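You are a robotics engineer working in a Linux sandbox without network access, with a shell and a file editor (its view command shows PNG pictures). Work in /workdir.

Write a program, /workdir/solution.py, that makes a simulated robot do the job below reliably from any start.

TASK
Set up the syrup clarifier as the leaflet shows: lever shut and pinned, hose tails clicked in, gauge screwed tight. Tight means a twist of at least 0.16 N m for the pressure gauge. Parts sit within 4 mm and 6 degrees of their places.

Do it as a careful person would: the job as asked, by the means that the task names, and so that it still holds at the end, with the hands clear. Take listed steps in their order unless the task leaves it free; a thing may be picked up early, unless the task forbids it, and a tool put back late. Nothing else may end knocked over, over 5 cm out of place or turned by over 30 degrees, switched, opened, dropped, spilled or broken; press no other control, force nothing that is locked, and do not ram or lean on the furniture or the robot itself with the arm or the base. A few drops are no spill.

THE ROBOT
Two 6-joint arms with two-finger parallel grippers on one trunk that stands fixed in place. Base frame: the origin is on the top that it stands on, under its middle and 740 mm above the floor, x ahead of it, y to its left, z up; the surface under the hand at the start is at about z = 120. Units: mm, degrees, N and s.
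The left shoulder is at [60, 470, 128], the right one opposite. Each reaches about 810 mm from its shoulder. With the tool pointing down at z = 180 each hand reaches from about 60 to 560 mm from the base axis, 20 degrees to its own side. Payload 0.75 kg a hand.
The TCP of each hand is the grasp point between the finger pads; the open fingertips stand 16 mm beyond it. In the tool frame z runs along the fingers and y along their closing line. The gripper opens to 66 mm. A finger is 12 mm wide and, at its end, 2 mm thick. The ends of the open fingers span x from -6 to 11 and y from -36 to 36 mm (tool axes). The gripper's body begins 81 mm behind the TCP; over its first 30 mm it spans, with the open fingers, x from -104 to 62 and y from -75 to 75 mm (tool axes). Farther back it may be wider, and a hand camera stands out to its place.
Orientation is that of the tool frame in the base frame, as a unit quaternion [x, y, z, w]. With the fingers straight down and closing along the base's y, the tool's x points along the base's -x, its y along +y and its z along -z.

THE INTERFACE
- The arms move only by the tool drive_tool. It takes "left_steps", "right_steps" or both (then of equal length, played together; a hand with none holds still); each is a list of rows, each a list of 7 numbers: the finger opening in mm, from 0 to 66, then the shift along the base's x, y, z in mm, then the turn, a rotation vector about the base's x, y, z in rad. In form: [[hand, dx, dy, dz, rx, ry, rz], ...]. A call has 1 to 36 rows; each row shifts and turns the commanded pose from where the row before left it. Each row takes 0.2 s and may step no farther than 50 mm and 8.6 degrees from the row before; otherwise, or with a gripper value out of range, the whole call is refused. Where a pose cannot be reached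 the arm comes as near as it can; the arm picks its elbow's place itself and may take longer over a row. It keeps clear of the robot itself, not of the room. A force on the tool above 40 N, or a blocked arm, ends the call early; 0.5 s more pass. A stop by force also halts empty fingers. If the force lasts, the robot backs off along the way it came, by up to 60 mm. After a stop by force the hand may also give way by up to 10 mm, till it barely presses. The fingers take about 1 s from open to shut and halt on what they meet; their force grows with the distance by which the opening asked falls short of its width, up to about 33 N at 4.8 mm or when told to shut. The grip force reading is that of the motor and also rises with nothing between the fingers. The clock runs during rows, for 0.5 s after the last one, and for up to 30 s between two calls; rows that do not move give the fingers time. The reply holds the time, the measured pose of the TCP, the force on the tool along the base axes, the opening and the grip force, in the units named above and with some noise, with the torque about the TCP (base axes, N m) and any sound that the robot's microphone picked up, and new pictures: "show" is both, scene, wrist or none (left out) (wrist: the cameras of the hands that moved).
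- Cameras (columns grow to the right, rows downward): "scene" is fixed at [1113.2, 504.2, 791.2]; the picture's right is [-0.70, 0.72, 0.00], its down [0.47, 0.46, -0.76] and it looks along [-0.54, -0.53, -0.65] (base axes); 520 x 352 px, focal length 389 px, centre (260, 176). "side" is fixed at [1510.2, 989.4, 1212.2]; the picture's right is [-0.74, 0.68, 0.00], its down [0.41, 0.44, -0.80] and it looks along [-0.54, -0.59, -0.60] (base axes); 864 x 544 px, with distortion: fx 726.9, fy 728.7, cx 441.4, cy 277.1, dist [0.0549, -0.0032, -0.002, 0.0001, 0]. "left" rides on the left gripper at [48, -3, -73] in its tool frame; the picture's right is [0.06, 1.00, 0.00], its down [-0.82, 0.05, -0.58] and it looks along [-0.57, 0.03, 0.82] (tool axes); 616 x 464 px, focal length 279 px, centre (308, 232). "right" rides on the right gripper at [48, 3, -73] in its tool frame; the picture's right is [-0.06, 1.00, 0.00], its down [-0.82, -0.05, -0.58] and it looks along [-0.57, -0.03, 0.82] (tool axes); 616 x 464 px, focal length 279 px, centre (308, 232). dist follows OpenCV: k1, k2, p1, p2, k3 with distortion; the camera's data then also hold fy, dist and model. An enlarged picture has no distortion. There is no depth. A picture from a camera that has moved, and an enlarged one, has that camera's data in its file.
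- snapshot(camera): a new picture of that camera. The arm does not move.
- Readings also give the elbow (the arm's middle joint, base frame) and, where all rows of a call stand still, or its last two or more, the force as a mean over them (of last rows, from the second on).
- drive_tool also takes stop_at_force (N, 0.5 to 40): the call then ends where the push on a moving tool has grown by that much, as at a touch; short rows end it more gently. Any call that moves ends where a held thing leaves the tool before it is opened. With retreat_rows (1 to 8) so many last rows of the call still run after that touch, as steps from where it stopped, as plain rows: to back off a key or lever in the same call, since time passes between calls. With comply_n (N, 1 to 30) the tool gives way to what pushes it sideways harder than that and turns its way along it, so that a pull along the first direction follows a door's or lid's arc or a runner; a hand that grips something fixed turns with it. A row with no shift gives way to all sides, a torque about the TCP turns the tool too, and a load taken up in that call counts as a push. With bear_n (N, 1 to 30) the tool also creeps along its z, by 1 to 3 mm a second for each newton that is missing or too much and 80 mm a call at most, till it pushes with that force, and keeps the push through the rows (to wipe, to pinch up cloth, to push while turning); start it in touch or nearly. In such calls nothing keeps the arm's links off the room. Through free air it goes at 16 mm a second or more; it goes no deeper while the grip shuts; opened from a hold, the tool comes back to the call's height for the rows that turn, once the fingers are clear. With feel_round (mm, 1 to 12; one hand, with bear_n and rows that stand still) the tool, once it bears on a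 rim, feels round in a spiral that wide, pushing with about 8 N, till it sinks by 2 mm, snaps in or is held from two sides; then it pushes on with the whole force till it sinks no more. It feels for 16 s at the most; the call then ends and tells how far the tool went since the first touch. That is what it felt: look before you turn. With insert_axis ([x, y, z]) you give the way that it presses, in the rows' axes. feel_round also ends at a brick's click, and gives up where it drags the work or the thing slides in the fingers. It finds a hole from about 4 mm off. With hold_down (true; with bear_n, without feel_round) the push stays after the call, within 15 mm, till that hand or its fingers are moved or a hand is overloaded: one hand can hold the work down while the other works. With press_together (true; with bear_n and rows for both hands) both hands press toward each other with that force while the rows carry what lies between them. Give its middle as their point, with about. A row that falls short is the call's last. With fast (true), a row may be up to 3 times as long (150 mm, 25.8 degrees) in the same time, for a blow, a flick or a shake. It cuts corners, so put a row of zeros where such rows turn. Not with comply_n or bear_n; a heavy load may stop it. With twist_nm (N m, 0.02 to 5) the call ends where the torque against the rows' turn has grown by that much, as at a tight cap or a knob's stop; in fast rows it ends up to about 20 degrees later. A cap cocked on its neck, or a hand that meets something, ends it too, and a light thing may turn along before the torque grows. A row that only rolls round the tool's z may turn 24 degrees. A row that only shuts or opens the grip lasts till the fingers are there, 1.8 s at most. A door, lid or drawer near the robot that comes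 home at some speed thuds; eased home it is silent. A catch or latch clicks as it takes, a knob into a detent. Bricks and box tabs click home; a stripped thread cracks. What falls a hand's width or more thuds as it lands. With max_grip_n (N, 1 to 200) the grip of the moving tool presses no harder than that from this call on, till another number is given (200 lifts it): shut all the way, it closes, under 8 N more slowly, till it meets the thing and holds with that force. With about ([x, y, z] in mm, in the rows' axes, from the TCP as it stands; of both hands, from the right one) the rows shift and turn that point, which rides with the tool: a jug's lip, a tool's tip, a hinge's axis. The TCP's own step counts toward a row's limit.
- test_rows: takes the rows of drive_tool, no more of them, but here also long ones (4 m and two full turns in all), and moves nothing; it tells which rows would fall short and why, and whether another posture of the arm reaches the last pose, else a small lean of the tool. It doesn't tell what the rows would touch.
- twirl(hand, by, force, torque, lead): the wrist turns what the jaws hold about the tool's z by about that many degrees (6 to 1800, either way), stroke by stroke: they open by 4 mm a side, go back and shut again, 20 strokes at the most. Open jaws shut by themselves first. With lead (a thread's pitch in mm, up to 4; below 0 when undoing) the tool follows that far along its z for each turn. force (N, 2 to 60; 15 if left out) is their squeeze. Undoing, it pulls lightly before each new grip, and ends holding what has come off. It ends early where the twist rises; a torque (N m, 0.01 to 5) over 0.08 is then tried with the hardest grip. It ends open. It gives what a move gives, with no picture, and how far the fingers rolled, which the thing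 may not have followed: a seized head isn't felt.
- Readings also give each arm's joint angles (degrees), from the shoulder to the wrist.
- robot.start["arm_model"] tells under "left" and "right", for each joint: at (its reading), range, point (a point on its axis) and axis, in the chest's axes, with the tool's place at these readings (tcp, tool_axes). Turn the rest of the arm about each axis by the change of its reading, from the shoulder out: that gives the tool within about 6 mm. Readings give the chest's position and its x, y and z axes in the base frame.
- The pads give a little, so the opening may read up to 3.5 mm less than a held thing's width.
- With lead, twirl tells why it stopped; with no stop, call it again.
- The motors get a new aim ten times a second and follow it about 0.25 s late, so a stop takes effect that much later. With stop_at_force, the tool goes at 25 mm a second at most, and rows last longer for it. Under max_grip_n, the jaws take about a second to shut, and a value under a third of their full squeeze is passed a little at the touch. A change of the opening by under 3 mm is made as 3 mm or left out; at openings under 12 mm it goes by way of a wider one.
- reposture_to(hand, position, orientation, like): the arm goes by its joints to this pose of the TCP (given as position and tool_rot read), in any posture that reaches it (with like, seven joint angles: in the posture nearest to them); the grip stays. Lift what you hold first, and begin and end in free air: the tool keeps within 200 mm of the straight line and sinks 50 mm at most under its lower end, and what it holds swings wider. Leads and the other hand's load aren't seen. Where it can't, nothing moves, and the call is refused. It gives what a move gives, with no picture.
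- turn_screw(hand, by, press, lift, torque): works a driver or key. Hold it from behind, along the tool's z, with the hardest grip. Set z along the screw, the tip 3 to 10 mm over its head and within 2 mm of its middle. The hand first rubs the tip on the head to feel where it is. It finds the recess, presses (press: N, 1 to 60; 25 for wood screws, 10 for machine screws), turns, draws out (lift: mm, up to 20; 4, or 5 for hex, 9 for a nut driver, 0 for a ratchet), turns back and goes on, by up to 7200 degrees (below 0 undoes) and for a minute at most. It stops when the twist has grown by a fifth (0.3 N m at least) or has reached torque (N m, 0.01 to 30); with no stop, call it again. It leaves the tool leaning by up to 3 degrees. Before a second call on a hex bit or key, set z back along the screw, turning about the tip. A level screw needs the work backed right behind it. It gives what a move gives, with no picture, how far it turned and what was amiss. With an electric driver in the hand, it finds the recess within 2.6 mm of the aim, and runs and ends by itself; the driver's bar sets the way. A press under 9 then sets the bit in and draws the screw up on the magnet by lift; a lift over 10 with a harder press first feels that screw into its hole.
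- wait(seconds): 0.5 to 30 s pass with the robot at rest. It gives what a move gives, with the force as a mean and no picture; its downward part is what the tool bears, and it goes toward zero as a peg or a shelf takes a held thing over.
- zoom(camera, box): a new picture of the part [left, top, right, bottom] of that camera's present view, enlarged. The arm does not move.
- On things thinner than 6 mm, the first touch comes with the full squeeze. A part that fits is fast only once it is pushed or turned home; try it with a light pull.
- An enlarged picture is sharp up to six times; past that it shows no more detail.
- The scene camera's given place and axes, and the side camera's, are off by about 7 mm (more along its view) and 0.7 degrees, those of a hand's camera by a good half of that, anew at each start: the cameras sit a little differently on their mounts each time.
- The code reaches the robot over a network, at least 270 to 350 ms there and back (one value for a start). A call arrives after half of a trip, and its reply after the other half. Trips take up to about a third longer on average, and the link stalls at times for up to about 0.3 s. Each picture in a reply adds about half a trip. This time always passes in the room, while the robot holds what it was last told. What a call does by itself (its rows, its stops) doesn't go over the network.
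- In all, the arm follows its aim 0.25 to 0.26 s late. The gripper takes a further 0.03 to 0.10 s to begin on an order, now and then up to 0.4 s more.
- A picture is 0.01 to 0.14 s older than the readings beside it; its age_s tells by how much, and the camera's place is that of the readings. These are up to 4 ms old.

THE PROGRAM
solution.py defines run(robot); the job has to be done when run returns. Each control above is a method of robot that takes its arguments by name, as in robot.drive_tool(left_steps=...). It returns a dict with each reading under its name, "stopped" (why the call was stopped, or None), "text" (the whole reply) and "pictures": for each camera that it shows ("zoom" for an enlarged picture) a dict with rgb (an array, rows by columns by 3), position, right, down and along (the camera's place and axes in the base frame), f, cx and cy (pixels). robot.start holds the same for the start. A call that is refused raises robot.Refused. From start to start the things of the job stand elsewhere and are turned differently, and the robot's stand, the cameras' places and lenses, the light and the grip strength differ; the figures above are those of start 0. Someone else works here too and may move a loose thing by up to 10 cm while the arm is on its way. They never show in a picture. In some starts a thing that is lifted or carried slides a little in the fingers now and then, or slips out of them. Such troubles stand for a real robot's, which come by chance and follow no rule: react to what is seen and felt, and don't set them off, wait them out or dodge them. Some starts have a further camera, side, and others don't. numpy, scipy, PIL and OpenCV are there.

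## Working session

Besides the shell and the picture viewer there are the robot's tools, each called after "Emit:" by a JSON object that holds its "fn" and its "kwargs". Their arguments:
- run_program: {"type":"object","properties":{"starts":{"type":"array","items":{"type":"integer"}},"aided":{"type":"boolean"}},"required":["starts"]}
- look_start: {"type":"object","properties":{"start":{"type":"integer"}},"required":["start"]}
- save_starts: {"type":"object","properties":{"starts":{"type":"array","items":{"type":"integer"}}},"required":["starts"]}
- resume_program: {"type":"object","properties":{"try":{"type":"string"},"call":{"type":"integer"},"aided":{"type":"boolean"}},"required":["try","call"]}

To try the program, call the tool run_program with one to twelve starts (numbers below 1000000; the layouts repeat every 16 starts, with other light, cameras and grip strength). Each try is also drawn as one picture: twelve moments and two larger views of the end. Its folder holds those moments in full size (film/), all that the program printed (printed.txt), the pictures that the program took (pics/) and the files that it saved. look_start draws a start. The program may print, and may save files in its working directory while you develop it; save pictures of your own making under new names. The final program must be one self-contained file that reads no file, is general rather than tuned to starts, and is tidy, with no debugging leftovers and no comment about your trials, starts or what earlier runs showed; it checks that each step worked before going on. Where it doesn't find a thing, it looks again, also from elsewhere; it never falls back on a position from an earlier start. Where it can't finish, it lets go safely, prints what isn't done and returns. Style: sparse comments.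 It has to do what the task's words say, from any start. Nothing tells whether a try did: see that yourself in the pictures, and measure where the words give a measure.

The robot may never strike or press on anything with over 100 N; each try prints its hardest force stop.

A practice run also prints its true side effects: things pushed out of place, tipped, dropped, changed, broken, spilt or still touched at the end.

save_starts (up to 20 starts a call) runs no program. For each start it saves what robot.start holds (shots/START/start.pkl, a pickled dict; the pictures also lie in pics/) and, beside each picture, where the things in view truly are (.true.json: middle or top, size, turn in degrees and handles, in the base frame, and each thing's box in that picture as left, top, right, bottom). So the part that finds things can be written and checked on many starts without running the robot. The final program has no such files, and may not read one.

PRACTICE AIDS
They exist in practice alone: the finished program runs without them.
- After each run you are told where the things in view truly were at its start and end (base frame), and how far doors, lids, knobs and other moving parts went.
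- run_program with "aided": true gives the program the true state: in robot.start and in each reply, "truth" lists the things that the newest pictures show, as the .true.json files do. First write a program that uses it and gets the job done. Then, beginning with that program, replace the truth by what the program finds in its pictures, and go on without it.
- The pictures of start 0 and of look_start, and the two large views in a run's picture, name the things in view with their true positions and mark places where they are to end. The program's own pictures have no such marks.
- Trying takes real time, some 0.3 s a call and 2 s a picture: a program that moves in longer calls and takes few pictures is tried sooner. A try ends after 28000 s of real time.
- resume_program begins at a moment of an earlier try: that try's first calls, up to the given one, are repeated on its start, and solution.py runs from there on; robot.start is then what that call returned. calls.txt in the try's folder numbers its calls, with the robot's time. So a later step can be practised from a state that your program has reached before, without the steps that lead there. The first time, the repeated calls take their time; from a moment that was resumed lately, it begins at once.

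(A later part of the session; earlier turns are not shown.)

```bash
cd /workdir/dev; cat t52.py t53.py ba2.py truth.py; ls
```

```text
from replay import *
import re
S=pickle.load(open('/tmp/sightings.pkl','rb')); starts=list(map(int,sys.argv[2:])); out=[]; last=None
for s,name,n,ck in S:
    if s not in starts or (s==51 and name=='red'): continue
    if last!=(s,name):
        r=Run(f'035_start{s}'); c=r.cell(ck); c.shapes={}; lastn=-99; last=(s,name); print('==',s,name)
        seat={'pin':at(*apply(c.parts['lever'][2],(36.2,0,139))),'red':at(*SOCKETS['red'],SOCKET_TOP),'blue':at(*SOCKETS['blue'],SOCKET_TOP),'gauge':at(*PORT,PORT_TOP)}[name]
    r.at(c,n); shape=c.parts[name][0]; L=-shape.low[2]; P=c.frame('press'); held=c.left.width<shape.high[1]*2+3
    if held and (n-lastn>25 or c.parts[name][1]!='left'):
        X=P@seat@at(z=L+9); X=X@rz(bearing(c.left.pose[:3,1])-90-yaw_of(X)); c.put(name,'left',X)
    elif not held:
        X=P@seat; c.put(name,'press',X@rz(yaw_of(c.where(name))-yaw_of(X)))
    lastn=n; q=[r.view(c,m) for m in r.before(n,2)]; views=list(q)
    c.picture=lambda *a: q.pop(0); lib.TRACE[0]=t=io.StringIO(); lib.shot=lambda *a: None; t0=time.time()
    try: Sx=sight(c,name,seat)
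    except Trouble as e: print(n,e,t.getvalue().replace('\n',' | ')); continue
    X=inv(Sx)@c.where(name); tip=apply(X,(0,0,-L)); tool=apply(inv(P@seat),c.left.pose[:3,3])
    tx=t.getvalue(); seats=re.findall(r'seat (\w)\w+ ([\d.]+) \[.*?\] ([\d.]+) (\[.*?\])',tx)
    print(n,'H' if held else 'FREE','tip',tip.round(1),'tip-tool',(tip-tool).round(1),f'tilt {tilt_of(X):.1f}',*[f'{a} {b} {d}' for a,b,d,e in seats],'part',*re.findall(r'refit \w+ ([\d.]+)',tx),f'{time.time()-t0:.1f}s',flush=True)
    out.append(dict(s=s,name=name,n=n,held=held,X=c.where(name),S=Sx,seat=seat,views=views if len(out)%3==0 or not held else None,others=[(sh,Sx@inv(P@seat)@T) for sh,T in c.things(name)]))
    if out[-1]['views']:
        for v in views: v.image=v.image.astype(np.uint8)
pickle.dump(out,open(f'/tmp/sight{sys.argv[1]}.pkl','wb'))
from replay import *
S=pickle.load(open('/tmp/sightings.pkl','rb')); ims=[]
for a in sys.argv[1:]:
    s,n,k=map(int,a.split(':')); _,name,_,ck=next(e for e in S if e[0]==s and e[2]==n)
    r=Run(f'035_start{s}'); c=r.cell(ck); c.shapes={}; r.at(c,n)
    seat={'pin':at(*apply(c.parts['lever'][2],(36.2,0,139))),'red':at(*SOCKETS['red'],SOCKET_TOP),'blue':at(*SOCKETS['blue'],SOCKET_TOP),'gauge':at(*PORT,PORT_TOP)}[name]
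    shape=c.parts[name][0]; c.put(name,'left',c.frame('press')@seat@at(z=3-shape.low[2]))
    v=r.view(c,r.before(n,2)[k]); V=see_mouth(c,v,seat)
    mouth = Shape(moved(inv(seat), PRESS.pieces + moved(c.parts['lever'][2], LEVER.pieces)), 0.8).within(24)
    oth=[(sh,V@inv(c.frame('press')@seat)@T) for sh,T in c.things('lever','left') if sh is not PRESS]
    im=overlay(v,[(mouth,V)]+oth,2,(0,255,255)); u=(v.project(V[:3,3])*2).astype(int); im=np.pad(im,((300,300),(300,300),(0,0)))[u[1]+80:u[1]+520,u[0]+50:u[0]+550]; ims.append(im)
while len(ims)%3: ims.append(ims[0]*0)
cv2.imwrite('/workdir/pics/a.png',np.vstack([np.hstack(ims[i:i+3]) for i in range(0,len(ims),3)])[...,::-1])
from replay import *
from scipy.spatial import cKDTree
def bundle(build,d,free,items,rs=(8,6,5,4,3,3,2.5),prior=2.0,step=1.5,spread=(2,2,2,.5,.5,.5)):
    """items: dicts(view,T,others)"""
    d=dict(d)
    for r in rs:
        m=Shape(build(d),step); D=[]
        for k in free:
            m2=Shape(build({**d,k:d[k]+.01}),step); dist,j=cKDTree(np.c_[m2.points,m2.along*.2,m2.face1*.2]).query(np.c_[m.points,m.along*.2,m.face1*.2])
            D.append(np.where(dist[:,None]<.05,(m2.points[j]-m.points)/.01,0))
        D=np.array(D); K=len(free); blocks=[]
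        for it in items:
            v,T=it['view'],it['T']; i,u,n=v.outline(m,T,it['others'])
            if len(i)<12: blocks.append(None); continue
            dd,w=v.edges(u,n,r); J=v.slopes(T,m.points[i],n)
            w=w*np.clip((norm(J[:,:3])/2),0.1,1)
            blocks.append([np.einsum('kij,ij->ik',D[:,i],J[:,:3]),J,dd,w,np.zeros(6)])
        x=np.zeros(K); Pv=np.linalg.inv(spread_of(*spread))*r
        for _ in range(6):
            H=np.eye(K)*r/prior**2; g=np.zeros(K); keep=[]
            for b in blocks:
                if b is None: continue
                A,J,dd,w,y=b; W=w/(1+((dd-A@x-J@y)/(r*.3))**2)**2
                C=np.linalg.inv(J.T@(J*W[:,None])+Pv); B=A.T@(J*W[:,None]); h=J.T@(W*dd)
                H+=A.T@(A*W[:,None])-B@C@B.T; g+=A.T@(W*dd)-B@C@h; keep.append((b,C,B,h))
            x=np.linalg.solve(H,g)
            for b,C,B,h in keep: b[4]=C@(h-B.T@x)
        for k,e in zip(free,x): d[k]+=e
        for it,b in zip(items,blocks):
            if b: it['T']=it['T']@twist(b[4]); it['share']=np.mean((np.abs(b[2]-b[0]@x-b[1]@b[4])<1)&(b[3]>0))
        print('r',r,'inl',np.mean([it.get('share',0) for it in items]).round(3),end='; ',flush=True)
    s=np.sqrt(np.diag(np.linalg.inv(H))); print(); print(', '.join('%s=%.1f%s'%(k,d[k],'?' if s[i]>.25 else '') for i,k in enumerate(free)))
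    return d
import sys,json,glob; sys.path.insert(0,'/workdir/dev')
from harness import *
from mont import mont
lib.TRACE[0]=sys.stdout
np.set_printoptions(suppress=True,precision=2,linewidth=200)
def truth(s):
    d={}
    for f in sorted(glob.glob(f'/workdir/shots/{s}/pics/*.true.json')):
        j=json.load(open(f)); j=j if isinstance(j,list) else j.get('things',j)
        for t in j: d.setdefault(t['name'],t)
    return d
def start(s): return pickle.load(open(f'/workdir/shots/{s}/start.pkl','rb'))
if __name__=='__main__':
    for s in range(16):
        d=truth(s); print(s,{k:(v['centre'],v.get('yaw')) for k,v in d.items() if 'clarifier' in k or 'tray' in k or 'stand' in k}); 
    print(sorted({k for s in range(16) for k in truth(s)}))
    print(truth(5)['clarifier leaflet'],truth(5)['lock pin'],truth(5)['syrup clarifier'])
def offline(s,cls=Cell):
    L=pickle.load(open('/workdir/dev/layouts.pkl','rb'))[s]
    class R: pass
    R.start=start(s); c=cls(R)
    for k in REGIONS: c.calibration.loosen(k,0,0,L[k])
    c.parts['leaflet']=(LEAFLET,None,L['leaflet'])
    for a in (c.left,c.right):
        T=PARKED[a.side]; c.readings[a.side+'_position']=T[:3,3]; c.readings[a.side+'_tool_rot']=Rotation.from_matrix(T[:3,:3]).as_quat(); a.halt()
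    return c
__pycache__
ba.py
ba2.py
build.py
cal.pkl
cal0.pkl
cal1.pkl
cal10.pkl
cal11.pkl
cal12.pkl
cal13.pkl
cal14.pkl
cal15.pkl
cal2.pkl
cal3.pkl
cal4.pkl
cal5.pkl
cal6.pkl
cal7.pkl
cal8.pkl
cal9.pkl
dims.py
ex.py
final.py
geo.py
harness.py
kin.py
layouts.pkl
layouts.py
lg.py
lib.py
meas.pkl
models0.py
mont.py
pan0.pkl
pan1.pkl
pan10.pkl
pan11.pkl
pan12.pkl
pan13.pkl
pan14.pkl
pan15.pkl
pan2.pkl
pan3.pkl
pan4.pkl
pan5.pkl
pan6.pkl
pan7.pkl
pan8.pkl
pan9.pkl
par.sh
pic.py
pin0.pkl
pin1.pkl
pin10.pkl
pin11.pkl
pin12.pkl
pin13.pkl
pin14.pkl
pin15.pkl
pin2.pkl
pin3.pkl
pin4.pkl
pin5.pkl
pin6.pkl
pin7.pkl
pin8.pkl
pin9.pkl
plot.py
press_fit.pkl
replay.py
show.py
t1.py
t10.py
t11.py
t12.py
t13.py
t14.py
t15.py
t16.py
t17.py
t18.py
t19.py
t2.py
t20.py
t21.py
t22.py
t23.py
t24.py
t25.py
t26.py
t27.py
t28.py
t29.py
t3.py
t30.py
t31.py
t32.py
t33.py
t34.py
t35.py
t36.py
t37.py
t38.py
t39.py
t4.py
t40.py
t41.py
t42.py
t43.py
t44.py
t45.py
t46.py
t47.py
t48.py
t49.py
t5.py
t50.py
t51.py
t52.py
t53.py
t6.py
t7.py
t8.py
t9.py
truth.py
```

```bash
cd /workdir; cat dev/t43.py dev/t44.py dev/t45.py; cat dev/t51.py | head -50; ls -la /tmp/*.pkl
```

```text
from replay import *
import re
PINS={48:(622,363,19),49:(682,353,12),50:(591,286,14),51:(525,139,19),52:(637,345,21),53:(386,269,19),54:(545,190,21),55:(468,377,8),56:(672,348,21),57:(646,310,21),58:(516,358,19),59:(445,342,21)}
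if __name__=='__main__':
  for s in map(int,sys.argv[1:]):
    r=Run(f'035_start{s}'); n0=pickle.load(open(r.d+'/ck_0.pkl','rb'))[1]
    c=r.cell(0); ns=[m for m in sorted(r.pics) if m>n0][:3]; views=[r.view(c,n) for n in ns]
    ims=[]
    for v in views:
        im=cv2.resize(v.rgb,(500,int(500*v.size[1]/v.size[0]))).copy(); u=v.project(np.array(PINS[s],float))*500/v.size[0]
        cv2.circle(im,tuple(u.astype(int)),22,(255,0,255),1); ims.append(np.pad(im,((0,380-len(im)),(0,0),(0,0))))
    cv2.imwrite(f'/workdir/pics/w{s}.png',np.hstack(ims)[...,::-1])
from t43 import *
out=[]
for s in map(int,sys.argv[2:]):
    r=Run(f'035_start{s}'); txt=open(r.d+'/trace.txt').read()
    done={int(m[0]):int(m[1]) for m in re.findall(r'CHECKPOINT (\d+) call (\d+)',txt)}
    for f in sorted(glob.glob(r.d+'/seekpin*.png')):
        n=int(re.findall(r'seekpin(\d+)',f)[0]); ck=max(k for k,v in done.items() if v<n)
        c=r.cell(ck); c.put('pin','lost'); lib.TRACE[0]=io.StringIO()
        views=[r.view(c,m) for m in r.before(n,2)]
        # where the two views aim
        A=sum(np.eye(3)-np.outer(d,d) for d in [ (v.pose[:3,:3]@np.r_[(v.size/2-v.centre)/v.f,1])/norm(np.r_[(v.size/2-v.centre)/v.f,1]) for v in views])
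        gs=guess_small(c,'pin',views)
        for T in gs[:3]:
            U,share=resolve_small(c,'pin',T,views)
            out.append((s,n,U,share,views,c.things('pin')))
            print(s,n,round(share,2),apply(U,PIN.middle).round(),PINS[s],flush=True)
pickle.dump(out,open(f'/tmp/pinset{sys.argv[1]}.pkl','wb'))
from t43 import *
S=pickle.load(open('/tmp/pinseta.pkl','rb'))+pickle.load(open('/tmp/pinsetb.pkl','rb'))
def feats(U,views,others):
    piece=[p for p in PIN.pieces if p.colour][-1]; cs=np.r_[piece.low,piece.high]; m=cs.mean(0); o=[]
    for v in views:
        P=apply(U,m+0.55*(cs-m)); ok=v.shows(P,others)
        if ok.sum()<10: o.append('   hidden          '); continue
        col=cv2.remap(v.image,v.project(P[ok])[None].astype(np.float32),None,cv2.INTER_LINEAR)[0]
        u=v.project(apply(U,m)); r=v.f/norm(apply(U,m)-v.pose[:3,3])*15
        a=np.arange(24)*np.pi/12; ring=cv2.remap(v.image,(u+r*np.c_[np.cos(a),np.sin(a)])[None].astype(np.float32),None,cv2.INTER_LINEAR,borderMode=cv2.BORDER_REPLICATE)[0]
        med=np.median(col,0)
        o.append(f'{med[0]:3.0f} {med[1]:3.0f} {med[2]:3.0f} r{np.percentile(ring[:,1],30)/med[1]:4.1f} c{colour_score(col,"black").mean():.2f}')
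    return o
seen=set()
for s,n,U,share,views,others in sorted(S,key=lambda e:-e[3]):
    p=apply(U,PIN.middle); key=(s,n,tuple((p/6).round()))
    if key in seen or share<0.33: continue
    seen.add(key)
    print(s,n,f'{share:.2f}',p.round(),'TRUE' if norm(p-PINS[s])<22 else '    ',*feats(U,views,others),sep=' | ')
from ba2 import *
items=pickle.load(open('/tmp/pressitems.pkl','rb'))
d=dict(bx0=-95,bx1=143,by0=-100,by1=75,bz=5.2,hx0=-32,hx1=0,hy=68,hz=129.4,qx=-86,qy=16.5,qz0=103.5,qz1=129.4,sx=-16.4,sy=50.3,sr=10.5,sz=142,sh=5.1,px=-68.5,pr=9.5,pz=139.7,ph=5.5,
 wx0=134.8,wx1=142.3,wy=68,wz=117.2,kx=94.3,kx1=142.3,ky0=-50.2,ky1=14,kz0=118.3,kz1=127.8,ry0=54.3,ry1=61.7,rz0=94.5,rz1=107,lx0=-90.4,lx1=-5.2,ly0=-95.4,ly1=-77.7)
def build(d):
    globals().update(d)
    return [box(bx0,bx1,by0,by1,0,bz),box(hx0,hx1,-hy,hy,bz,hz),box(qx,hx0,-qy,qy,qz0,qz1),*(rod(sx,y,sr,hz,sz) for y in(-sy,sy)),*(hole(sx,y,sh,sz) for y in(-sy,sy)),
     rod(px,0,pr,qz1,pz),hole(px,0,ph,pz),box(wx0,wx1,-wy,wy,bz,wz),box(kx,kx1,ky0,ky1,kz0,kz1),box(hx1,wx0,ry0,ry1,rz0,rz1),box(hx1,wx0,-ry1,-ry0,rz0,rz1),box(lx0,lx1,ly0,ly1,bz,bz+.45)]
d=bundle(build,d,[k for k in d if k not in('hx1','bz')],items)
pickle.dump(items,open('/tmp/pressitems2.pkl','wb'))
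-rw-r--r-- 1 agent agent 152074857 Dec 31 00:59 /tmp/pinseta.pkl
-rw-r--r-- 1 agent agent 134383831 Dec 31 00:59 /tmp/pinsetb.pkl
-rw-r--r-- 1 agent agent 229251030 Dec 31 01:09 /tmp/pressitems.pkl
-rw-r--r-- 1 agent agent 229253326 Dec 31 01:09 /tmp/pressitems2.pkl
-rw-r--r-- 1 agent agent  95143492 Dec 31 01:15 /tmp/sighta.pkl
-rw-r--r-- 1 agent agent  86178096 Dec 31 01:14 /tmp/sightb.pkl
-rw-r--r-- 1 agent agent      3779 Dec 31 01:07 /tmp/sightings.pkl
```

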